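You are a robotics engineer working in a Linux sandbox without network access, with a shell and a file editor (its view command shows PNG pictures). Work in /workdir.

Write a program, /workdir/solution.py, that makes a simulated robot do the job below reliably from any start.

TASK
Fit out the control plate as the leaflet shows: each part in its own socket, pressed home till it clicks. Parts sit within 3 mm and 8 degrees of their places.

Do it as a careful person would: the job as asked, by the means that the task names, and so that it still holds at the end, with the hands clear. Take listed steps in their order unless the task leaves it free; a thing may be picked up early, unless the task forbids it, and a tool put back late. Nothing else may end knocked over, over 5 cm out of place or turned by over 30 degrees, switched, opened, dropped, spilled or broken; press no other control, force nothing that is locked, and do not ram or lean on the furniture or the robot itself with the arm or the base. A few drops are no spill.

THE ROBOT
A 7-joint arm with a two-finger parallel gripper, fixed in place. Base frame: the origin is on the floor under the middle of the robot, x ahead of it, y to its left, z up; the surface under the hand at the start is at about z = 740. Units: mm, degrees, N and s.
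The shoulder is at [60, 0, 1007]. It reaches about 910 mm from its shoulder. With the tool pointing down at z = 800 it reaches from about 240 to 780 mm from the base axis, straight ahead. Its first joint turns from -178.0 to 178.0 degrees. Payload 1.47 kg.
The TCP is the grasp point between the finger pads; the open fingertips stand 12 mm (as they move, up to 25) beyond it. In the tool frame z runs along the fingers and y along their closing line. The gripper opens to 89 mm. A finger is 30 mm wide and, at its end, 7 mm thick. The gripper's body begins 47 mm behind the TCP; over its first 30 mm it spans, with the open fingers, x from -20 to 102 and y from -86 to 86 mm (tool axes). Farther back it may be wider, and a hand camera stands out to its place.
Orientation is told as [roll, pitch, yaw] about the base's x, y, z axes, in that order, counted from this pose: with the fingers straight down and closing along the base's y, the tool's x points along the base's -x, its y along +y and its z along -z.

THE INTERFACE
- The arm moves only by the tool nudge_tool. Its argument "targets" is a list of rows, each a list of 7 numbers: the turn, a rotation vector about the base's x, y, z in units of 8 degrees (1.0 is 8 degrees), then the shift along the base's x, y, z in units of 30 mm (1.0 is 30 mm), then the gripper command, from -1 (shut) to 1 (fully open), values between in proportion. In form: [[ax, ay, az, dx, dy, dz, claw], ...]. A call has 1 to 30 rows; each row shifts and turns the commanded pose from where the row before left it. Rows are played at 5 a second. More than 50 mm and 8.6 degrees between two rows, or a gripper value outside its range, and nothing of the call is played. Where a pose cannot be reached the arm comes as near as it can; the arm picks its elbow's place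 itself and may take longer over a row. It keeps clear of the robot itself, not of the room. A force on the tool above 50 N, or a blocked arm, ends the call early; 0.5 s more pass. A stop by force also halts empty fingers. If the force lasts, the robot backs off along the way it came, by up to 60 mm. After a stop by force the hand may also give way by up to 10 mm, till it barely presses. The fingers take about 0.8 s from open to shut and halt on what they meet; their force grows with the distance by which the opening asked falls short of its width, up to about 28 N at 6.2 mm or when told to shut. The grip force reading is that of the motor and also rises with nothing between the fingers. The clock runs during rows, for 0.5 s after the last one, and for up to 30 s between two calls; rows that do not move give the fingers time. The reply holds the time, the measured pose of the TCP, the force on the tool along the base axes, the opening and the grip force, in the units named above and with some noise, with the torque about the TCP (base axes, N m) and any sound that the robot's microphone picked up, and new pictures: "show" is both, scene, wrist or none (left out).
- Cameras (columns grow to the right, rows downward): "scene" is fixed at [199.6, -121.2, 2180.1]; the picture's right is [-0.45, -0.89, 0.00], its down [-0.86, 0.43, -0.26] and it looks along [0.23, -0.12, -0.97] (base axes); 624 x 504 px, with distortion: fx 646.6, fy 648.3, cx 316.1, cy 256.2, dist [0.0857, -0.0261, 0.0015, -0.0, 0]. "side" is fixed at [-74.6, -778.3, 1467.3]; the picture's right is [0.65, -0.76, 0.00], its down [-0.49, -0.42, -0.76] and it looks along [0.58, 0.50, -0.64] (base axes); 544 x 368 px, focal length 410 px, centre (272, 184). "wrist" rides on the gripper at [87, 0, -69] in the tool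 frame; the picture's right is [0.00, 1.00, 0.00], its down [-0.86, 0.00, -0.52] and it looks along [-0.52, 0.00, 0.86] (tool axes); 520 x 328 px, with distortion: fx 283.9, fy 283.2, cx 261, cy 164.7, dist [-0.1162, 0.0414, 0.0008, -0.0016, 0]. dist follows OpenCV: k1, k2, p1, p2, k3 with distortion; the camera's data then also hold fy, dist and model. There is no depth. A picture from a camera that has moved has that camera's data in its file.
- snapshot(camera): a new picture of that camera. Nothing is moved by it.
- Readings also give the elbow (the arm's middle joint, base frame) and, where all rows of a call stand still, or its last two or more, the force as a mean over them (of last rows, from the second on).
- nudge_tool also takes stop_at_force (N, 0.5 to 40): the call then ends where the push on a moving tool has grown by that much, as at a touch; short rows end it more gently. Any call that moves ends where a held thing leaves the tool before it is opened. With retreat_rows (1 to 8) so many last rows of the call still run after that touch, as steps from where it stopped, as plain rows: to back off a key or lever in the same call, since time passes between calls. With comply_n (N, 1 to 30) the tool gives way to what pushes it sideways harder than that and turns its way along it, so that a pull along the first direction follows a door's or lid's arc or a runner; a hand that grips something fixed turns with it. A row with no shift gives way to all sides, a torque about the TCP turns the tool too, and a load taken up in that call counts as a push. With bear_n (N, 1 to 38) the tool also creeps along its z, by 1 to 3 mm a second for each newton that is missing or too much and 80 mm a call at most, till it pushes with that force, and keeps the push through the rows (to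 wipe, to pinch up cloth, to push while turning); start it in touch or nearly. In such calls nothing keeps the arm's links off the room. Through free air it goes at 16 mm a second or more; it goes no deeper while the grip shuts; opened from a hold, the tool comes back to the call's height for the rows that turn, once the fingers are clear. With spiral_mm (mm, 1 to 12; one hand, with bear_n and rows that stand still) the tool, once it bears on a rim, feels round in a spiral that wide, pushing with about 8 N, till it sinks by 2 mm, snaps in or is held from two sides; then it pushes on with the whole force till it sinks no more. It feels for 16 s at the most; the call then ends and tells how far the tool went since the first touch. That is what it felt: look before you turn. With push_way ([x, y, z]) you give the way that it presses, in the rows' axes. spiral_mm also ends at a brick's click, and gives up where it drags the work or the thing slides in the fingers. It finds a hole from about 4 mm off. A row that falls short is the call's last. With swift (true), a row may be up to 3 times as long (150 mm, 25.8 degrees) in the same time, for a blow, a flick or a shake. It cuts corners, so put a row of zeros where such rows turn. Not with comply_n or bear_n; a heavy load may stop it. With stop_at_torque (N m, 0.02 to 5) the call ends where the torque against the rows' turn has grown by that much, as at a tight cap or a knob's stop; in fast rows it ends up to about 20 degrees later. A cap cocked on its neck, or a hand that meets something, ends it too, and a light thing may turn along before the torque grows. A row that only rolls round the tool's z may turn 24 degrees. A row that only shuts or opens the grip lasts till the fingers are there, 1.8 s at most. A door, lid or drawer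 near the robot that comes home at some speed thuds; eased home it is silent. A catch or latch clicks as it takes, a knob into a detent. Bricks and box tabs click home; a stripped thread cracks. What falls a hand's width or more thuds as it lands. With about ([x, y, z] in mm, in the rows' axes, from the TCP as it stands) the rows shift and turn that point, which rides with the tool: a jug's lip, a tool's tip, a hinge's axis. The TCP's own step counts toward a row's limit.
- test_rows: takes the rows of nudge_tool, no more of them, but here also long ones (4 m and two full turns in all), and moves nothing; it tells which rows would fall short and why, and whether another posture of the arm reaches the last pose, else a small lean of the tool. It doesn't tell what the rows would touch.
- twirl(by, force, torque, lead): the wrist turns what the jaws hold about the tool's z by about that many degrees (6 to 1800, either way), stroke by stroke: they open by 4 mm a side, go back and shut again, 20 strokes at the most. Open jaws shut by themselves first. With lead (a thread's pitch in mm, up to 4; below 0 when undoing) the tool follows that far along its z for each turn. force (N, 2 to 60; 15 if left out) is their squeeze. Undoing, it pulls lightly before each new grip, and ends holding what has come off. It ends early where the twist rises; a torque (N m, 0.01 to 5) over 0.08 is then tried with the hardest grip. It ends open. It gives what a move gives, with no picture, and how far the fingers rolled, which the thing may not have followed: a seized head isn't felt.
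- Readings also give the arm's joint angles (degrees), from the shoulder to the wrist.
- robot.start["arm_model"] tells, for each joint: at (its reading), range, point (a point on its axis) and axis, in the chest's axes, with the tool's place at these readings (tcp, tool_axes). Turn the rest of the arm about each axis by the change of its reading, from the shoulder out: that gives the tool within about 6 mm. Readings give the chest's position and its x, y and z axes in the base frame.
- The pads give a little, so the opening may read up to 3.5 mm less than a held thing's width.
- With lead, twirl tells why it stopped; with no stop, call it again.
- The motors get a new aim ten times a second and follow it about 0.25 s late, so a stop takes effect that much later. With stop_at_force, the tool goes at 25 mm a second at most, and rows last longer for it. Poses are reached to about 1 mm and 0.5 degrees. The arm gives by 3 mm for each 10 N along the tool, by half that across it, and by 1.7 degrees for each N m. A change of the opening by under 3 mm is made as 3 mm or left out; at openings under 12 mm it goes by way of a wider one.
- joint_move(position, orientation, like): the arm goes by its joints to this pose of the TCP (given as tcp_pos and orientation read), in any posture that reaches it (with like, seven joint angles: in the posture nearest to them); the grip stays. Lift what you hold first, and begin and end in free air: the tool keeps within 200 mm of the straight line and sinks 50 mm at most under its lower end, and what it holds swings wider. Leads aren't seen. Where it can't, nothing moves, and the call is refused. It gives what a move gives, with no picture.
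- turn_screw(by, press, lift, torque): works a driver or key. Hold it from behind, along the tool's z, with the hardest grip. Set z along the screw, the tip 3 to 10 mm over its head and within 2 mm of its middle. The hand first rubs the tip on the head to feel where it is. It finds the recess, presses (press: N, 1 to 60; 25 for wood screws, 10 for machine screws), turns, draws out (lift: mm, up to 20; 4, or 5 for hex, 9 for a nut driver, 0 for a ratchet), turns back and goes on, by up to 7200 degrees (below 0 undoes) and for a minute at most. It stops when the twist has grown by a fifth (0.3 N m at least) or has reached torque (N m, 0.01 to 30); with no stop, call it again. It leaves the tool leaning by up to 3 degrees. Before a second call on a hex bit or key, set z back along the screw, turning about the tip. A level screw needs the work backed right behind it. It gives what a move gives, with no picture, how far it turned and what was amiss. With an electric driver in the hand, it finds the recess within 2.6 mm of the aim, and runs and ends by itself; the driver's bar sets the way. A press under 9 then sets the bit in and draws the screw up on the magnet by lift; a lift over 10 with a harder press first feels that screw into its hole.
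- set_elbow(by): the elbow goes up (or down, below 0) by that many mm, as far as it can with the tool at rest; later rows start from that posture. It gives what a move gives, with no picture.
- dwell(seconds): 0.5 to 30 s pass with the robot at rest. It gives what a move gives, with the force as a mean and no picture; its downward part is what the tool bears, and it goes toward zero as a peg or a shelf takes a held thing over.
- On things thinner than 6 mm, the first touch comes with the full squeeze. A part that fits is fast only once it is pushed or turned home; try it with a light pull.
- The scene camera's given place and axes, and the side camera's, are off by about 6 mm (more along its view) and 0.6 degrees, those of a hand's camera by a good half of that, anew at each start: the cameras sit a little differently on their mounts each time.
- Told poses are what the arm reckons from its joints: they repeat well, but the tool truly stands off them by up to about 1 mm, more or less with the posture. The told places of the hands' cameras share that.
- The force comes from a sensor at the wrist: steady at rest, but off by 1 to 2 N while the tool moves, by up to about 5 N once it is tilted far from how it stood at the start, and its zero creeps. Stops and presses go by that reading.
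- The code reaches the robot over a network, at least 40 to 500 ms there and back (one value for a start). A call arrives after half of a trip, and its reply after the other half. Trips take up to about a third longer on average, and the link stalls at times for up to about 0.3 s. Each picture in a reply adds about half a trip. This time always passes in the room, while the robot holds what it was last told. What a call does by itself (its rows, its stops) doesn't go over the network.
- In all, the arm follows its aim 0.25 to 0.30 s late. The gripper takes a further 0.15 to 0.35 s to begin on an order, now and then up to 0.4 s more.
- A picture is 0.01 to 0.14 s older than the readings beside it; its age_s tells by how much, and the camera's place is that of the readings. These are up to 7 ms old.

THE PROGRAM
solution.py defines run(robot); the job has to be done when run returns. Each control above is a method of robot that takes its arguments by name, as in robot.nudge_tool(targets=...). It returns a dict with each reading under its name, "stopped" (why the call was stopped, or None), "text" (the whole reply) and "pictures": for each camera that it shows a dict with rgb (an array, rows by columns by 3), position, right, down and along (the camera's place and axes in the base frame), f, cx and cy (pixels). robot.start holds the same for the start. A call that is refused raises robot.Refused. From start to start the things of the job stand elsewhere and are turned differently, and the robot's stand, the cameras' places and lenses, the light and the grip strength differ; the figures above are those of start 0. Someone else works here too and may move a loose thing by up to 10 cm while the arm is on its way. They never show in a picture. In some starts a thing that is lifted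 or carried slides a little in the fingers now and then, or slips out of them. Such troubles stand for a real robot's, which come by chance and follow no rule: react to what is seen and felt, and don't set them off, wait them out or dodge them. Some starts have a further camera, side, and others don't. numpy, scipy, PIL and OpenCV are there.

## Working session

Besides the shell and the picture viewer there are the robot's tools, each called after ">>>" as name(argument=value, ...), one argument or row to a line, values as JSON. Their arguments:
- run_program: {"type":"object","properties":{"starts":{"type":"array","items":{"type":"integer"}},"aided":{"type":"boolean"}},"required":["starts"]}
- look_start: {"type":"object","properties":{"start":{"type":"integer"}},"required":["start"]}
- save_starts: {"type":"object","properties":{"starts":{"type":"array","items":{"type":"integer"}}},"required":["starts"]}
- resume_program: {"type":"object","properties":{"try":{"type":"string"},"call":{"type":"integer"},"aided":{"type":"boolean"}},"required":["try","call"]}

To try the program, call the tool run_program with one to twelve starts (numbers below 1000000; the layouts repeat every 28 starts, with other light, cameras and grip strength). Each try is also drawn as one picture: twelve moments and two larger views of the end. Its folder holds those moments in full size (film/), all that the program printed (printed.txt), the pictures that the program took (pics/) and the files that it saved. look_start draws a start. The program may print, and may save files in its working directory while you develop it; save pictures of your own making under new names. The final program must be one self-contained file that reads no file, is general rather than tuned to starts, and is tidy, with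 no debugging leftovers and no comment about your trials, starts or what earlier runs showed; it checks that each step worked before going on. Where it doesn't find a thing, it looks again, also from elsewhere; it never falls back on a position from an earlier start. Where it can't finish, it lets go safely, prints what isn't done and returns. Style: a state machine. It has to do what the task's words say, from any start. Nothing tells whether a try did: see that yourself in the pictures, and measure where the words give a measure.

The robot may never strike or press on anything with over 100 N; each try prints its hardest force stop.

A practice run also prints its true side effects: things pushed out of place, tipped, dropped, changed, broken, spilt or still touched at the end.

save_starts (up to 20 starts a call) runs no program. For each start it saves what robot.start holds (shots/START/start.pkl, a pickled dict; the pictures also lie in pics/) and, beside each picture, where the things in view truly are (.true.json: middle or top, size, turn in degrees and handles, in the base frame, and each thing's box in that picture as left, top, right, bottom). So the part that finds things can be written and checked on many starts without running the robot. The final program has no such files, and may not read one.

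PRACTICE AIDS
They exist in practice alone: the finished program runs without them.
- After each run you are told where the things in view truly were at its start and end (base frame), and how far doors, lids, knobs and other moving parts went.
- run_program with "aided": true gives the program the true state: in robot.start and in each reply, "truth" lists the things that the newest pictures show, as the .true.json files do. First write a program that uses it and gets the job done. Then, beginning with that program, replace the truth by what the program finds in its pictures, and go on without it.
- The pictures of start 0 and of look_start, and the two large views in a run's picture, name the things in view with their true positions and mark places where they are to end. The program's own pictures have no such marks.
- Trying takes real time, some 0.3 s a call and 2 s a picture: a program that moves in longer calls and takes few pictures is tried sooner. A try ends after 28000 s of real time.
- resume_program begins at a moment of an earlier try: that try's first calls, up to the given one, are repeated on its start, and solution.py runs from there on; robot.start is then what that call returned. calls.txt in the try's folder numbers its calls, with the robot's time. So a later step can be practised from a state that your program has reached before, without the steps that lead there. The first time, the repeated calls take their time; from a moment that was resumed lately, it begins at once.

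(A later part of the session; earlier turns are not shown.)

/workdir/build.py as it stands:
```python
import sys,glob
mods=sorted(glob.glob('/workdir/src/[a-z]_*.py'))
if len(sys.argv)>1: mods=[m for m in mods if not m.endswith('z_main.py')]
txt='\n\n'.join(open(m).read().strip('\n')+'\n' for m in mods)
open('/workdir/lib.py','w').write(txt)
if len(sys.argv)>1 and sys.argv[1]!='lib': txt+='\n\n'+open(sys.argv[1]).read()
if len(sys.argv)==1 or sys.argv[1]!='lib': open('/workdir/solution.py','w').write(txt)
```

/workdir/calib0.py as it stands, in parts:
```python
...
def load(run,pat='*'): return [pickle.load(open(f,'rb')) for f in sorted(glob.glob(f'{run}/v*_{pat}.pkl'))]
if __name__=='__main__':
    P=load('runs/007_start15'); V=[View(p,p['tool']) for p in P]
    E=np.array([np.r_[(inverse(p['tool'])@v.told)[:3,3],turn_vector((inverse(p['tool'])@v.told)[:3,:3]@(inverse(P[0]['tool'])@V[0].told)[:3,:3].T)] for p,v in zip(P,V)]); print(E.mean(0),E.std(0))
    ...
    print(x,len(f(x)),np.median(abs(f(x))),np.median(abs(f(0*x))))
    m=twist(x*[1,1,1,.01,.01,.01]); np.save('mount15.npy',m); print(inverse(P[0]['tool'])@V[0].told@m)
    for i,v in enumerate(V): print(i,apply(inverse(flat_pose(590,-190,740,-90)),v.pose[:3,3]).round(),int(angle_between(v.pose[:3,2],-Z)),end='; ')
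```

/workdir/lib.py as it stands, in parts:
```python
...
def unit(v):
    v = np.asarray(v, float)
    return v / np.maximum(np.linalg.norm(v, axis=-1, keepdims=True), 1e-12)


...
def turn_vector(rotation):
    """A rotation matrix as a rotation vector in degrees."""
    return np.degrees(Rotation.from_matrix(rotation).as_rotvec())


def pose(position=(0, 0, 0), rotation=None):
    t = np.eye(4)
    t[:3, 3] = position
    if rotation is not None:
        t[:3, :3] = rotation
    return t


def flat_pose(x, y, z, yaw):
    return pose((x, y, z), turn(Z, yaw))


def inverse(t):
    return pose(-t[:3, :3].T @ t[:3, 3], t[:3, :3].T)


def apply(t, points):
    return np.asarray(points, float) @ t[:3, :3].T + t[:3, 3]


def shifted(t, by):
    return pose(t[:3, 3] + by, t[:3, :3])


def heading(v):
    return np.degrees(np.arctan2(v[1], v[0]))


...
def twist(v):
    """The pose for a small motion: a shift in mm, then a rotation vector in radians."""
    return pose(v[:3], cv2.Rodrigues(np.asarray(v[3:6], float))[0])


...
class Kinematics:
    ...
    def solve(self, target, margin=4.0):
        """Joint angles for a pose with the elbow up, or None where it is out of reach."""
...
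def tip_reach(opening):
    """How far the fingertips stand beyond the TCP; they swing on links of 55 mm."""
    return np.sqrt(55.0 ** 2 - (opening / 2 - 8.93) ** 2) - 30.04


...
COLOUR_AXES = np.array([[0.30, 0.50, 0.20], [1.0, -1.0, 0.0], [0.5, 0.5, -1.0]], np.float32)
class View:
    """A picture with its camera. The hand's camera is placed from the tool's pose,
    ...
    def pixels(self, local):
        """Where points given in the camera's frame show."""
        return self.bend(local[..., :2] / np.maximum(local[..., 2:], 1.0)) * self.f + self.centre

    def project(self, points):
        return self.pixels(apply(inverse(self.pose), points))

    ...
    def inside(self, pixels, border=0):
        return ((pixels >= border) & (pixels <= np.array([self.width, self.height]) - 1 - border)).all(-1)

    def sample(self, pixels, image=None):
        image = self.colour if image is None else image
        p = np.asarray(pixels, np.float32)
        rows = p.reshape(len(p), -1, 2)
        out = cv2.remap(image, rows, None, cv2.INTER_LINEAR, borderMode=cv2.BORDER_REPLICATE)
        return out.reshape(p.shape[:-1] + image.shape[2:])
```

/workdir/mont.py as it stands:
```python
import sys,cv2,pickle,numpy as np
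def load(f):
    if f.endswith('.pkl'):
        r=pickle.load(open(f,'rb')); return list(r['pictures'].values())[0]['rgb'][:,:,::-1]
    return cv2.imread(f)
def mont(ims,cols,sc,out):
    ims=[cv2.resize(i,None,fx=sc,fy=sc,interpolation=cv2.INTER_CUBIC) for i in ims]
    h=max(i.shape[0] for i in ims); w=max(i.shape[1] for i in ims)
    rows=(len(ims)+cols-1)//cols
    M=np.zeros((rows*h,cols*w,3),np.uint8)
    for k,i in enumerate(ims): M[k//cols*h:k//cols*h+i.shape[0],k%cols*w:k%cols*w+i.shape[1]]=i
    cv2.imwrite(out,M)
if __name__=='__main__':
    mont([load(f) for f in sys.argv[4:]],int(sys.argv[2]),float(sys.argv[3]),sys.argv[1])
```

View /tmp/a.png

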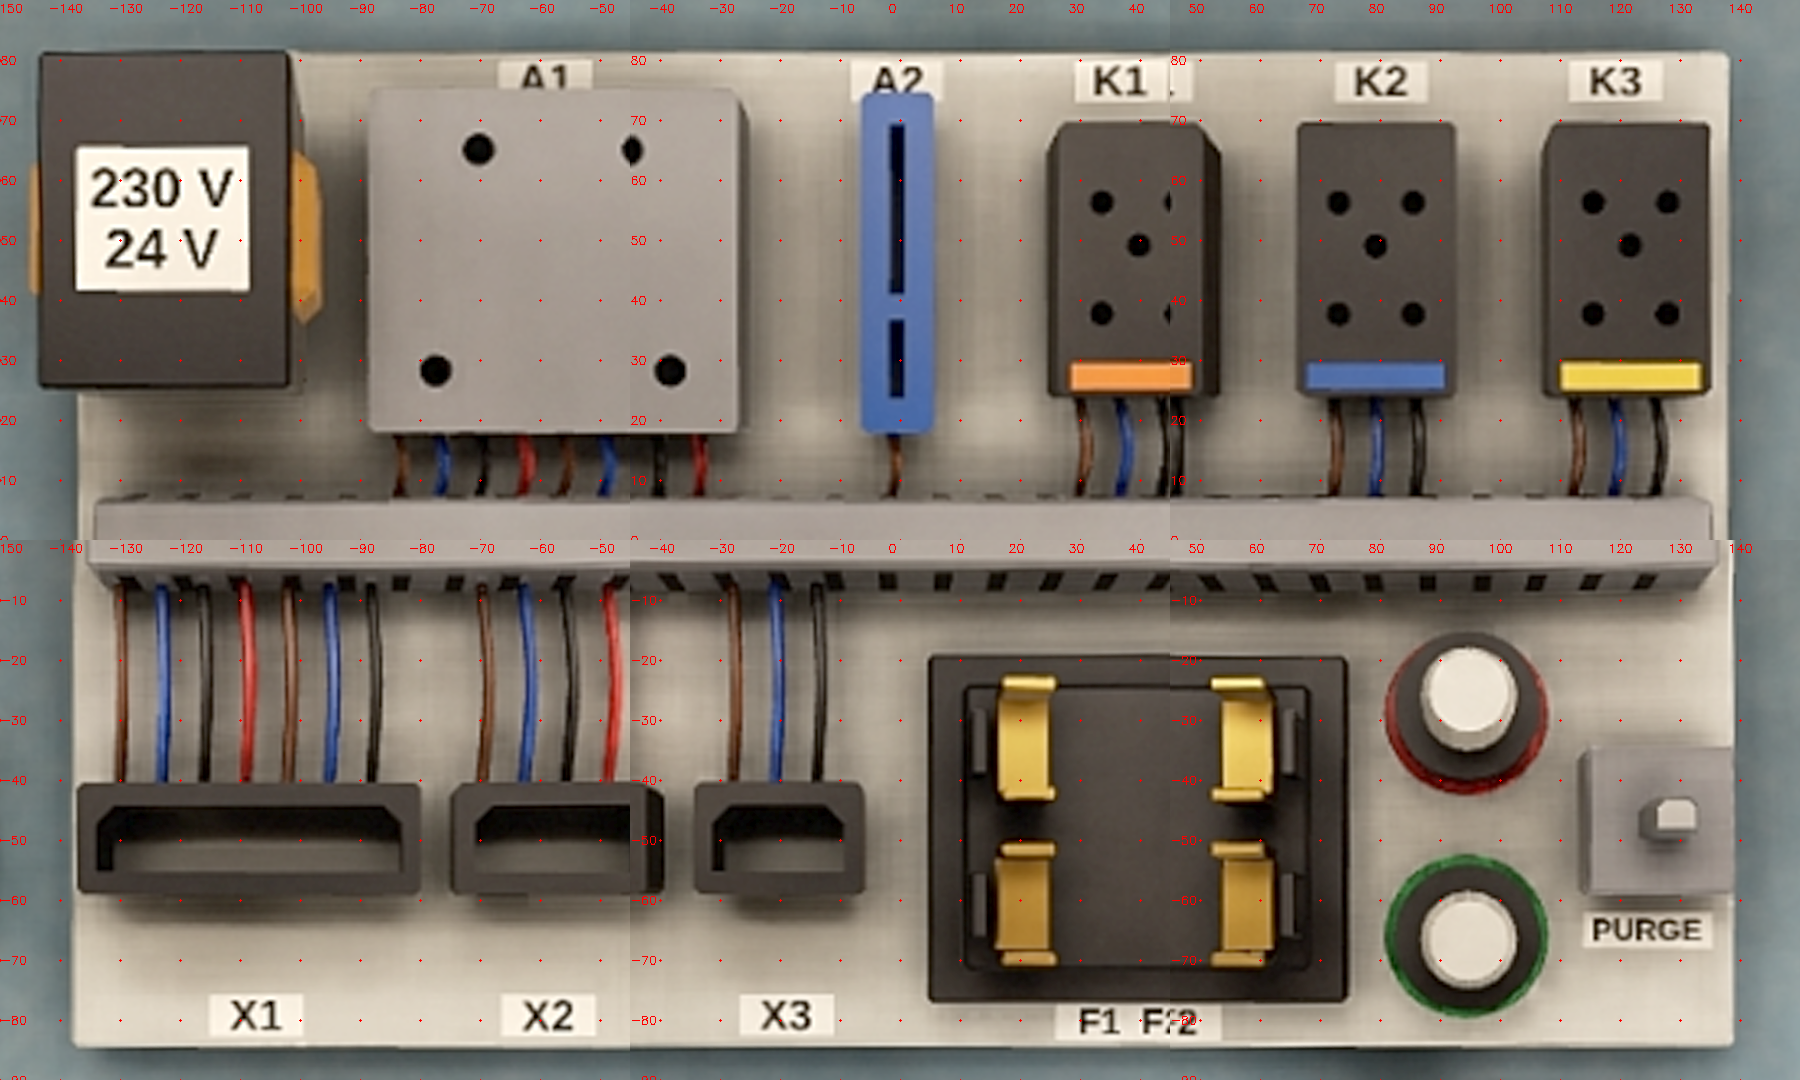

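View /tmp/b.png

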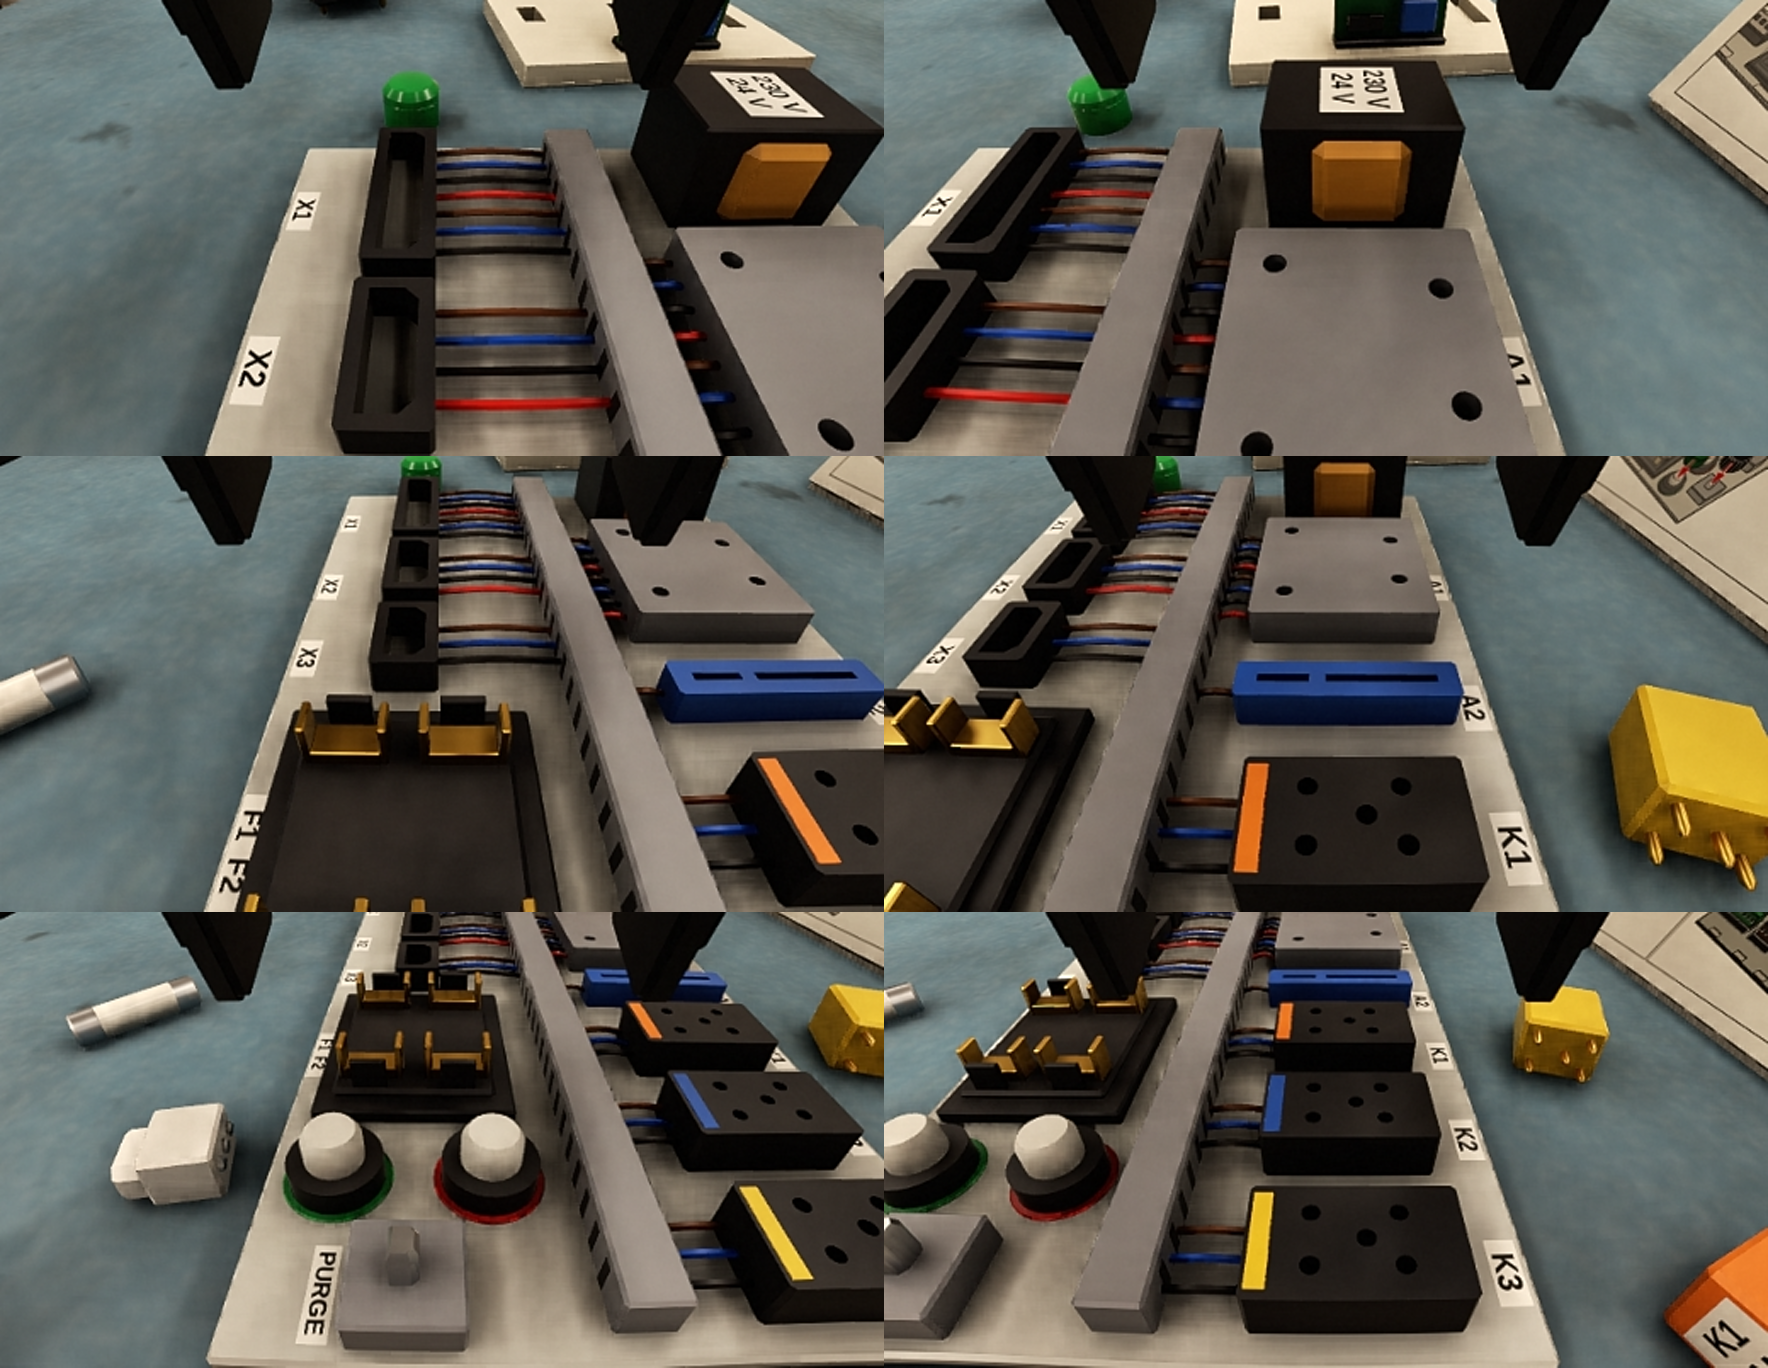

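```bash
cd /workdir; cat > src/e_model.py <<'E'
# ------------------------------------------------------------------ solid models and their fit to pictures

PAINT = {
    "bench": (120, 150, 160), "black": (58, 56, 56), "hole": (10, 10, 10), "finger": (25, 25, 25),
    "steel": (178, 175, 165), "grey": (150, 146, 146), "white": (222, 222, 215), "brass": (205, 170, 75),
    "metal": (185, 190, 195), "clear": (155, 172, 178), "board": (30, 110, 55), "blue": (65, 110, 195),
    "orange": (240, 140, 55), "yellow": (230, 205, 70), "green": (70, 180, 90), "brown": (145, 85, 55),
    "red": (200, 35, 35),
}
PAINTS = list(PAINT)
PAINT_COLOURS = np.array(list(PAINT.values()), float) @ COLOUR_AXES.T


def block(x, y, z, bevel=0.0):
    """The corners of a box over three ranges, with bevelled edges."""
    low, high = np.array([x, y, z], float).T
    corners = np.array(list(itertools.product((-1, 1), repeat=3)))
    if not bevel:
        return (low + high) / 2 + corners * (high - low) / 2
    return np.vstack([(low + high) / 2 + corners * ((high - low) / 2 - bevel * (1 - axis)) for axis in np.eye(3)])


def span(middle, size):
    return middle - size / 2, middle + size / 2


def lathe(x, y, profile, sides=24):
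    """The corners of a round solid with an upright axis, from (radius, height) pairs."""
    a = np.arange(sides) * 2 * np.pi / sides
    return np.vstack([np.column_stack([x + r * np.cos(a), y + r * np.sin(a), z + 0 * a]) for r, z in profile])


def prism(outline, z):
    return np.array([(x, y, h) for h in z for x, y in outline], float)


class Model:
    """A thing as a union of convex pieces, each given as (corners, paint)."""

    def __init__(self, pieces):
        self.pieces = pieces
        self.corners = np.vstack([p[0] for p in pieces])
        planes, paints, edges, self.first_face, base = [], [], [], [], 0
        for corners, paint in pieces:
            hull = ConvexHull(corners)
            same = np.abs(hull.equations[:, None] - hull.equations[None]).max(2) < 1e-5
            kept, face = np.unique(same.argmax(1), return_inverse=True)
            face = face + len(planes)
            self.first_face.append(len(planes))
            planes.extend(hull.equations[kept])
            paints.extend([PAINTS.index(paint)] * len(kept))
            for i, (triangle, neighbours) in enumerate(zip(hull.simplices, hull.neighbors)):
                for k, j in enumerate(neighbours):
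                    if face[i] < face[j]:
                        edges.append((*(np.delete(triangle, k) + base), face[i], face[j]))
            base += len(corners)
        self.planes, self.paints, self.edges = np.array(planes), np.array(paints), np.array(edges)
        self.first_face.append(len(planes))
        self.low, self.high = self.corners.min(0), self.corners.max(0)
        self.middle = (self.low + self.high) / 2
        self.balls = np.array([(*p[0].mean(0), np.linalg.norm(p[0] - p[0].mean(0), axis=1).max()) for p in pieces])
        self.hull = self.corners[ConvexHull(self.corners).vertices]

    def box(self, at):
        return at @ pose(self.middle), (self.high - self.low) / 2

    def boxes(self, at):
        return [(at @ pose((c.min(0) + c.max(0)) / 2), np.ptp(c, axis=0) / 2)
                for c, _ in self.pieces if np.ptp(c, axis=0).min() > 1]

    def cast(self, at, origin, rays):
        """How far each ray goes till it meets the model at this pose, and which face it meets."""
        origin, rays = apply(inverse(at), origin), rays @ at[:3, :3]
        depth, face = np.full(len(rays), np.inf), np.full(len(rays), -1)
        to_balls = self.balls[:, :3] - origin
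        near = (to_balls ** 2).sum(1)[:, None] - (to_balls @ rays.T) ** 2 < self.balls[:, 3:] ** 2
        heights = self.planes[:, :3] @ origin + self.planes[:, 3]
        for k in np.flatnonzero(near.any(1)):
            a, b = self.first_face[k:k + 2]
            chosen = np.flatnonzero(near[k])
            slope = self.planes[a:b, :3] @ rays[chosen].T + 1e-12
            reach = -heights[a:b, None] / slope
            entries = np.where(slope < 0, reach, -np.inf)
            entry = entries.max(0)
            hit = (entry < np.where(slope > 0, reach, np.inf).min(0)) & (entry > 0) & (entry < depth[chosen])
            depth[chosen[hit]] = entry[hit]
            face[chosen[hit]] = a + entries[:, hit].argmax(0)
        return depth, face


def trace(view, things, pixels):
    """What the pixels show of the (model, pose) pairs: depth, which thing, paint and normal."""
    rays = view.rays(pixels)
    depth, which = np.full(len(rays), np.inf), np.full(len(rays), -1)
    paint, normal = np.zeros(len(rays), int), np.tile(Z, (len(rays), 1))
    for k, (model, at) in enumerate(things):
        d, face = model.cast(at, view.pose[:3, 3], rays)
        hit = d < depth
        depth[hit], which[hit], paint[hit] = d[hit], k, model.paints[face[hit]]
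        normal[hit] = model.planes[face[hit], :3] @ at[:3, :3].T
    return depth, which, paint, normal


def shade(paint, normal):
    return PAINT_COLOURS[paint] * (0.66 + 0.34 * normal[:, 2:])


class Outline:
    """Points on a model's visible edges in a view, and the picture's edges across each of them."""

    def __init__(self, model, at, view, reach, spacing=2.5, around=()):
        eye = apply(inverse(at), view.pose[:3, 3])
        facing = model.planes[:, :3] @ eye + model.planes[:, 3] > 0
        e = model.edges
        sharp = (model.planes[e[:, 2], :3] * model.planes[e[:, 3], :3]).sum(1) < 0.85
        e = e[(facing[e[:, 2]] != facing[e[:, 3]]) | (facing[e[:, 2]] & sharp)]
        a, b = model.corners[e[:, 0]], model.corners[e[:, 1]]
        lengths = np.linalg.norm(view.project(apply(at, a)) - view.project(apply(at, b)), axis=1).clip(0, 900)
        total = np.cumsum(lengths)
        marks = np.arange(spacing / 2, total[-1], spacing)
        k = np.searchsorted(total, marks)
        self.ends, self.share = e[k, :2], (1 - (total[k] - marks) / lengths[k])[:, None]
        self.local = a[k] + (b[k] - a[k]) * self.share
        self.points = apply(at, self.local)
        self.pixels = view.project(self.points)
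        self.along = unit(view.project(self.points + 0.2 * unit(b - a)[k] @ at[:3, :3].T) - self.pixels)
        self.keep(view.inside(self.pixels, 4) & (apply(inverse(view.pose), self.points)[:, 2] > 20))
        if len(self.points):
            self.judge(model, at, view, around)
        self.view = view
        if len(self.points):
            self.search(view, reach)

    def keep(self, chosen):
        for name, value in list(vars(self).items()):
            setattr(self, name, value[chosen])

    def judge(self, model, at, view, around):
        """Keeps the points that are in sight and part two unlike surfaces."""
        self.across = self.along @ np.array([[0, 1.0], [-1, 0]])
        probes = self.pixels + np.array([0, -1.3, 1.3])[:, None, None] * self.across
        things = [(model, at), *view.screens, *around]
        depth, which, paint, normal = trace(view, things, probes.reshape(-1, 2))
        colour = shade(paint, normal).reshape(3, -1, 3)
        depth, which, paint, normal = (v.reshape(3, len(self.points), *v.shape[1:]) for v in (depth, which, paint, normal))
        distance = np.linalg.norm(self.points - view.pose[:3, 3], axis=1)
        crease = paint[1] == paint[2]
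        unlike = ~crease | ((normal[1] * normal[2]).sum(1) < 0.85)
        hidden = (depth[0] < distance - 0.6) | ((which > 0) & (depth < distance - 3)).any(0)
        self.step = colour[2] - colour[1]
        contrast = np.linalg.norm(self.step, axis=1)
        self.trust = np.where(crease, 0.3, np.clip(contrast / 50, 0.5, 1))
        self.sureness = np.where(crease, 0.3, np.clip(contrast / 70, 0, 0.95))
        self.keep(unlike & ~hidden & (which[1:] == 0).any(0))

    def search(self, view, reach):
        """Finds the steps of colour along each point's normal: their places and strengths."""
        s = np.arange(-reach - 1, reach + 1.01, 0.5)
        line = self.pixels[:, None] + s[:, None] * self.across[:, None]
        profile = sum(view.sample(line + t * self.along[:, None]) for t in (-1, 0, 1)) / 3
        slope = profile[:, 2:] - profile[:, :-2]
        size = np.linalg.norm(slope, axis=2) + 1e-6
        agree = (slope @ unit(self.step)[:, :, None])[..., 0] / size
        left, mid, right = size[:, :-2], size[:, 1:-1], size[:, 2:]
        peak = (mid > left) & (mid >= right)
        self.places = s[2:-2] + 0.25 * (left - right) / np.minimum(left - 2 * mid + right, -1e-6) * peak
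        strength = mid ** 2 / (mid ** 2 + 7.0 ** 2) * np.sqrt(mid / mid.max(1, keepdims=True))
        self.strengths = peak * strength * (1 - self.sureness[:, None] * np.clip(0.7 - agree[:, 1:-1], 0, 1))
        self.gradient = np.column_stack(
            [((view.project(self.points + 0.1 * axis) - self.pixels) * self.across).sum(1) for axis in np.eye(3)]) / 0.1

    def pull(self, moved, width):
        """For each point, moved by so many pixels: how far it is drawn on, and how firmly."""
        off = self.places - moved[:, None]
        weights = self.strengths * np.exp(-0.5 * (off / width) ** 2)
        total = weights.sum(1)
        return (weights * off).sum(1) / (total + 1e-9), self.trust * total / (total + 0.15)

    def support(self, width=0.9):
        """For each point, how well the picture bears it out."""
        return (self.strengths * np.exp(-0.5 * (self.places / width) ** 2)).max(1)

    def lever(self, frame):
        """How each point's offset changes with a small motion along and about this frame's axes."""
        g = self.gradient @ frame[:3, :3]
        return np.hstack([g, np.cross(apply(inverse(frame), self.points), g)])


@dataclass
class Fit:
    pose: np.ndarray
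    support: float
    points: int


def small_motion(t):
    return np.concatenate([t[:3, 3], np.radians(turn_vector(t[:3, :3]))])


def stiffness(spread):
    return 1 / np.concatenate([spread[:3], np.radians(spread[3:])]) ** 2


def rate(model, at, views, spacing=2.5, around=()):
    outlines = [o for o in (Outline(model, at, v, 2, spacing, around) for v in views) if len(o.points)]
    trust = sum(o.trust.sum() for o in outlines)
    return Fit(at, sum(o.trust @ o.support() for o in outlines) / (trust + 3), sum(len(o.points) for o in outlines))


def fit(model, guess, views, spread, widths=(4, 2, 1), axes=np.eye(3), spacing=2.5, around=()):
    """Moves a model till its edges lie on those in the views. `spread` tells how far the guess
    may be off along and about `axes` (mm, degrees), `widths` how far each round searches (pixels)."""
    frame, moved, prior = pose(apply(guess, model.middle), axes), np.zeros(6), stiffness(spread)
    at = guess
    for width in widths:
        outlines = [Outline(model, at, v, np.ceil(2.2 * width + 1), spacing, around) for v in views]
        outlines = [o for o in outlines if len(o.points)]
        levers = [o.lever(shifted(frame, axes @ moved[:3])) for o in outlines]
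        step = np.zeros(6)
        for w in np.geomspace(width, 0.6 * width, 7):
            matrix, vector = np.diag(prior), -prior * (moved + step)
            for outline, lever in zip(outlines, levers):
                off, firmness = outline.pull(lever @ step, w)
                matrix += (lever.T * firmness) @ lever
                vector += lever.T @ (firmness * off)
            step += np.linalg.solve(matrix, vector)
        moved += step
        at = frame @ twist(moved) @ inverse(frame) @ guess
    return rate(model, at, views, spacing, around)


def fit_mount(model, at, views, mount, widths=(6, 4, 2.5, 1.5, 1, 1)):
    """Fits the place of the hand's camera together with the pose of a model that lies level."""
    count = 12 + 3 * len(views)
    prior = np.concatenate([stiffness((4, 4, 4, 0.6, 0.6, 0.6)), stiffness((30, 30, 8, 0.1, 0.1, 10)),
                            np.full(count - 12, 1 / 0.06 ** 2)])
    state = np.concatenate([small_motion(mount), np.zeros(count - 6)])
    start = at
    for width in widths:
        outlines, levers = [], []
        for k, view in enumerate(views):
            outline = Outline(model, at, view, np.ceil(2.2 * width + 1), 4.0)
            if len(outline.points):
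                lever = np.zeros((len(outline.points), count))
                lever[:, :6], lever[:, 6:12] = -outline.lever(view.pose), outline.lever(at)
                lever[:, 12 + 3 * k:15 + 3 * k] = -outline.gradient
                outlines.append(outline)
                levers.append(lever)
        step = np.zeros(count)
        for w in np.geomspace(width, 0.6 * width, 7):
            matrix, vector = np.diag(prior), -prior * (state + step)
            for outline, lever in zip(outlines, levers):
                off, firmness = outline.pull(lever @ step, w)
                matrix += (lever.T * firmness) @ lever
                vector += lever.T @ (firmness * off)
            step += np.linalg.solve(matrix, vector)
        state += step
        mount, at = twist(state[:6]), start @ twist(state[6:12])
        for view, sway in zip(views, state[12:].reshape(-1, 3)):
            view.pose = shifted(view.told @ mount, sway)
    return mount, rate(model, at, views, 4.0)


def fingers_model(opening):
    tip, y = tip_reach(opening), opening / 2
    pad = block((-15.3, 15.3), (y, y + 7.3), (tip - 46, tip + 0.3))
    back = block((-8, 8), (y + 7, y + 15), (tip - 46, tip - 10))
    link = np.vstack([block((-16, 16), (y - 1, y + 18), (tip - 52, tip - 40)),
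                      block((-16, 16), (12, 60 + 0.33 * opening), (-70, -50))])
    return Model([(piece * (1, side, 1), "finger") for side in (1, -1) for piece in (pad, back, link)])
E
python3 build.py lib
cat > meas.py <<'E'
from calib0 import *
from mont import mont
def mkview(p,m=np.eye(4)):
    v=View(p,p['tool'],m); v.screens=[(fingers_model(p['opening']),p['tool'])]; return v
def draw(model,at,v,sc=3,box=None,around=(),gam=.7,screens=False):
    o=Outline(model,at,v,2,2.5,around)
    if box is None and len(o.points): box=np.r_[np.maximum(o.pixels.min(0)-12,0),o.pixels.max(0)+12].astype(int)
    if box is None: box=[0,0,v.width,v.height]
    im=v.rgb[box[1]:box[3],box[0]:box[2],::-1]; im=(255*(im/255.)**gam).astype(np.uint8)
    if sc>20: sc=sc/max(im.shape[:2])
    im=cv2.resize(im,None,fx=sc,fy=sc,interpolation=cv2.INTER_CUBIC)
    if len(o.points):
      for u,s in zip(o.pixels,o.support()): cv2.circle(im,tuple((((u-box[:2]+.5)*sc-.5)*16).round().astype(int)),16,(0,255,0) if s>.4 else (0,0,255),-1,cv2.LINE_AA,4)
    return im
def measure(build,par,sets,widths=(3,2,1.5,1,1,.8),fixed=(),spread=(20,20,.2,.05,.05,10),sp=1.5,sig=2.):
    """sets: list of [pose, views]; fits the free parameters and the poses"""
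    par=dict(par); names=[n for n in par if n not in fixed]; n=len(names); tot=np.zeros(n+6*len(sets)); start=[s[0] for s in sets]
    pr=np.r_[np.full(n,1/sig**2),np.tile(stiffness(spread),len(sets))]
    for width in widths:
        M=Model(build(par)); D=np.array([(np.vstack([q[0] for q in build({**par,k:par[k]+.01})])-M.corners)/.01 for k in names])
        O=[];L=[]
        for i,(at,views) in enumerate(sets):
            for v in views:
                o=Outline(M,at,v,np.ceil(2.2*width+1),sp)
                if not len(o.points): continue
                d=D[:,o.ends[:,0]]*(1-o.share)+D[:,o.ends[:,1]]*o.share
                l=np.zeros((len(o.points),len(tot))); l[:,:n]=np.einsum('pij,ij->ip',d,o.gradient@at[:3,:3]); l[:,n+6*i:n+6*i+6]=o.lever(pose(at[:3,3]))
                # each view may sway
                O.append(o);L.append(l)
        step=np.zeros(len(tot)); sw=np.zeros((len(O),3))
        for w in np.geomspace(width,.6*width,8):
            A=np.diag(pr); b=-pr*(tot+step); keep=[]
            for j,(o,l) in enumerate(zip(O,L)):
                g=o.gradient; off,f=o.pull(l@step+g@sw[j],w)
                C=np.linalg.inv((g.T*f)@g+np.eye(3)/.06**2); Bm=(l.T*f)@g; c=g.T@(f*off)-sw[j]/.06**2
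                A+=(l.T*f)@l-Bm@C@Bm.T; b+=l.T@(f*off)-Bm@C@c; keep.append((C,Bm,c))
            dx=np.linalg.solve(A,b); step+=dx
            for j,(C,Bm,c) in enumerate(keep): sw[j]+=C@(c-Bm.T@dx)
        tot+=step
        for k,s in zip(names,step): par[k]+=s
        for i,s in enumerate(sets): fr=pose(start[i][:3,3]); s[0]=fr@twist(tot[n+6*i:n+6*i+6])@inverse(fr)@start[i]
    sd=np.sqrt(np.diag(np.linalg.inv(A)))
    print('  '.join(f'{k}={par[k]:.2f}'+('?' if s>.15 else '') for k,s in zip(names,sd)))
    return par
E
cat > mplate.py <<'E'
from meas import *
par=dict(w=280,d=170,h=3,dx0=-135,dx1=135,dy0=-7,dy1=7,dz=19,tx=-120,ty=50,tw=36,td=48,tz=44,lx=-120,ly=50,lw=24,ld=20,
 ax=-58,ay=46.5,aw=62,ad=58,az=15,ahx1=12,ahy1=18.5,ahx2=20,ahy2=-18.5,ahr=2.6,cx=-.5,cy=46.5,cw=12,cd=57,cz=15,s0=23.5,s1=37,s2=41,s3=69,sw=2.4,
 k1=39,k2=79.5,k3=120,ky=47,kw=26,kd=46,kz=17,khx=6.2,khy=9.5,khc=2,khr=2,kby=-19.5,kbw=23,kbd=4,
 x1=-108.5,x2=-57,x3=-20,xy=-50,l1=57,l2=36,l3=28.5,xd=18,xz=15,wall=3.2,xin=11.5,cut=3,
 fx=40,fy=-48,fw=70,fd=58,fz=6,gw=58,gd=47,gz=10,clx=19,cly=13.5,clw=9,cld=9.5,clz=22,
 px=94.5,py1=-28,py2=-66,pr0=13.5,pr1=11,pz1=11,pr2=8,pr3=7,pz2=21,ux=126,uy=-47,uw=24,ud=25,uz=11,sr=3.2,sz=23)
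def build(p):
    g=type('g',(),p); o=[(block(span(0,g.w),span(0,g.d),(0,g.h)),'steel'),(block((g.dx0,g.dx1),(g.dy0,g.dy1),(g.h,g.dz)),'grey'),
     (block(span(g.tx,g.tw),span(g.ty,g.td),(g.h,g.tz)),'black'),(block(span(g.lx,g.lw),span(g.ly,g.ld),(g.tz,g.tz+.1)),'white'),
     (block(span(g.ax,g.aw),span(g.ay,g.ad),(g.h,g.az)),'grey'),(block(span(g.cx,g.cw),span(g.cy,g.cd),(g.h,g.cz)),'blue')]
    disc=lambda x,y,r,z:(lathe(x,y,((r,z),(r,z+.05)),16),'hole')
    for s in (1,-1): o+=[disc(g.ax+s*g.ahx1,g.ay+g.ahy1,g.ahr,g.az),disc(g.ax+s*g.ahx2,g.ay+g.ahy2,g.ahr,g.az)]
    for a in ((g.s0,g.s1),(g.s2,g.s3)): o.append((block(span(g.cx,g.sw),a,(g.cz,g.cz+.05)),'hole'))
    for k,c in ((g.k1,'orange'),(g.k2,'blue'),(g.k3,'yellow')):
        o+=[(block(span(k,g.kw),span(g.ky,g.kd),(g.h,g.kz)),'black'),(block(span(k,g.kbw),span(g.ky+g.kby,g.kbd),(g.kz,g.kz+.1)),c),disc(k,g.ky+g.khc,g.khr,g.kz)]
        o+=[disc(k+a*g.khx,g.ky+b*g.khy,g.khr,g.kz) for a in (1,-1) for b in (1,-1)]
    for x,l in ((g.x1,g.l1),(g.x2,g.l2),(g.x3,g.l3)):
        a,b=l/2-g.wall,g.xin/2
        o+=[(block(span(x,l),span(g.xy,g.xd),(g.h,g.xz)),'black'),(prism([(x+s*u,g.xy+v) for s in (1,-1) for u,v in ((a,-b),(a,b-g.cut),(a-g.cut,b))],(g.xz,g.xz+.05)),'hole')]
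    o+=[(block(span(g.fx,g.fw),span(g.fy,g.fd),(g.h,g.fz)),'black'),(block(span(g.fx,g.gw),span(g.fy,g.gd),(g.fz,g.gz)),'black')]
    for a in (1,-1):
      for b in (1,-1):
        for c in (1,-1): o.append((block(span(g.fx+a*g.clx,g.clw),span(g.fy+b*g.cly+c*(g.cld-1),2),(g.gz,g.clz)),'brass'))
        o.append((block(span(g.fx+a*g.clx,g.clw),span(g.fy+b*g.cly,2*g.cld-4),(g.gz,g.gz+2)),'brass'))
    for y,c in ((g.py1,'red'),(g.py2,'green')):
        o+=[(lathe(g.px,y,((g.pr0,g.h),(g.pr0,g.h+.5))),c),(lathe(g.px,y,((g.pr1,g.h),(g.pr1,g.pz1))),'black'),(lathe(g.px,y,((g.pr2,g.pz1),(g.pr3,g.pz2))),'white')]
    o+=[(block(span(g.ux,g.uw),span(g.uy,g.ud),(g.h,g.uz)),'grey'),(block(span(g.ux,2*g.sr),span(g.uy,2*g.sr),(g.uz,g.sz)),'metal')]
    return o
if __name__=='__main__':
    import time
    P=load('runs/007_start15'); m=np.load('mount15.npy'); V=[mkview(p,m) for p in P]; T=flat_pose(590,-190,740,-90)
    for it in range(3):
        t=time.time(); m,F=fit_mount(Model(build(par)),T,V,m,(4,2,1)); T=F.pose; print(small_motion(m)*[1,1,1,57.3,57.3,57.3],T[:3,3],heading(T[:3,0]),F.support,time.time()-t)
        S=[[T,V]]; par=measure(build,par,S,(4,3,2,1) if it==0 else (2,1,1),sp=3,spread=(1e-3,)*6)
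    pickle.dump((par,m,T),open('plate15.pkl','wb'))
    print(np.array([v.pose[:3,3]-(v.told@m)[:3,3] for v in V]).std(0))
    mont([draw(Model(build(par)),T,V[i],2.6,[70,0,430,240]) for i in (8,20,25,29)],2,1,'/tmp/a.png')
E
python3 mplate.py
```

```text
[ 0.61  0.53 -2.94 -0.1  -0.02 -0.13] [ 589.83 -189.96  746.04] -90.05479127797301 0.5148996372743916 2.1230149269104004
w=279.70  d=169.65  h=3.28  dx0=-134.03  dx1=134.20  dy0=-6.67  dy1=6.72  dz=14.95  tx=-117.66  ty=48.07  tw=35.21  td=47.44  tz=37.97  lx=-117.71  ly=48.06  lw=24.29  ld=20.07  ax=-57.67  ay=46.07  aw=62.03  ad=55.93  az=15.71  ahx1=13.01  ahy1=18.03  ahx2=20.05  ahy2=-17.99  ahr=2.61  cx=-0.56  cy=46.16  cw=11.93  cd=55.71  cz=14.44  s0=23.71  s1=36.58  s2=40.70  s3=68.61  sw=2.50  k1=38.48  k2=79.51  k3=120.45  ky=46.29  kw=25.94  kd=43.50  kz=17.33  khx=6.00  khy=9.01  khc=1.91  khr=1.93  kby=-19.09  kbw=22.11  kbd=4.07  x1=-107.74  x2=-57.64  x3=-19.43  xy=-50.07  l1=54.96  l2=33.91  l3=26.84  xd=17.90  xz=14.69  wall=-0.16  xin=18.01  cut=9.75  fx=39.58  fy=-47.93  fw=70.03  fd=57.82  fz=7.87  gw=58.77  gd=44.81  gz=13.80  clx=20.06  cly=12.53  clw=7.32  cld=9.25  clz=22.54  px=94.58  py1=-27.81  py2=-65.83  pr0=14.00  pr1=12.02  pz1=11.35  pr2=7.42  pr3=7.35  pz2=18.71  ux=125.58  uy=-46.85  uw=23.56  ud=23.69  uz=12.50  sr=2.81  sz=23.02
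[ 0.59  0.36 -2.93 -0.14 -0.02 -0.11] [ 589.91 -189.99  746.03] -90.05011177093807 0.7351976048217304 1.9958302974700928
w=279.65  d=169.61  h=3.30  dx0=-133.97  dx1=134.20  dy0=-6.74  dy1=6.69  dz=14.92  tx=-117.70  ty=48.03  tw=35.24  td=47.45  tz=37.83  lx=-117.79  ly=48.02  lw=24.25  ld=20.09  ax=-57.71  ay=46.02  aw=62.04  ad=55.94  az=15.64  ahx1=13.01  ahy1=18.02  ahx2=20.04  ahy2=-18.01  ahr=2.61  cx=-0.62  cy=46.08  cw=11.94  cd=55.68  cz=14.42  s0=23.64  s1=36.55  s2=40.65  s3=68.53  sw=2.50  k1=38.44  k2=79.47  k3=120.45  ky=46.20  kw=25.92  kd=43.52  kz=17.43  khx=6.01  khy=9.01  khc=1.92  khr=1.94  kby=-19.09  kbw=22.14  kbd=4.06  x1=-107.78  x2=-57.73  x3=-19.52  xy=-50.08  l1=54.92  l2=33.93  l3=26.87  xd=17.91  xz=14.61  wall=-0.14  xin=18.01  cut=9.77  fx=39.49  fy=-48.00  fw=70.03  fd=57.81  fz=7.87  gw=58.67  gd=44.88  gz=13.76  clx=20.06  cly=12.53  clw=7.32  cld=9.25  clz=22.56  px=94.50  py1=-27.91  py2=-65.93  pr0=14.00  pr1=12.02  pz1=11.38  pr2=7.38  pr3=7.43  pz2=18.61  ux=125.54  uy=-46.98  uw=23.58  ud=23.58  uz=12.60  sr=2.77  sz=23.12
[ 0.59  0.36 -2.93 -0.14 -0.02 -0.11] [ 589.96 -190.04  746.05] -90.03553527571208 0.7379436869322317 2.0091302394866943
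w=279.63  d=169.60  h=3.29  dx0=-133.97  dx1=134.18  dy0=-6.79  dy1=6.69  dz=14.86  tx=-117.75  ty=48.01  tw=35.25  td=47.45  tz=37.78  lx=-117.85  ly=48.00  lw=24.24  ld=20.09  ax=-57.76  ay=46.00  aw=62.03  ad=55.95  az=15.62  ahx1=13.01  ahy1=18.02  ahx2=20.03  ahy2=-18.01  ahr=2.61  cx=-0.67  cy=46.07  cw=11.93  cd=55.69  cz=14.44  s0=23.61  s1=36.50  s2=40.59  s3=68.51  sw=2.50  k1=38.39  k2=79.41  k3=120.41  ky=46.16  kw=25.91  kd=43.49  kz=17.49  khx=6.00  khy=9.01  khc=1.91  khr=1.94  kby=-19.10  kbw=22.14  kbd=4.07  x1=-107.83  x2=-57.79  x3=-19.60  xy=-50.09  l1=54.88  l2=33.94  l3=26.88  xd=17.91  xz=14.54  wall=-0.14  xin=18.01  cut=9.76  fx=39.41  fy=-48.04  fw=70.02  fd=57.81  fz=7.85  gw=58.75  gd=44.95  gz=13.73  clx=20.06  cly=12.53  clw=7.32  cld=9.25  clz=22.57  px=94.43  py1=-27.97  py2=-65.99  pr0=13.99  pr1=12.01  pz1=11.40  pr2=7.37  pr3=7.43  pz2=18.64  ux=125.47  uy=-47.07  uw=23.56  ud=23.53  uz=12.65  sr=2.77  sz=23.15
[0.13 0.12 0.12]
```

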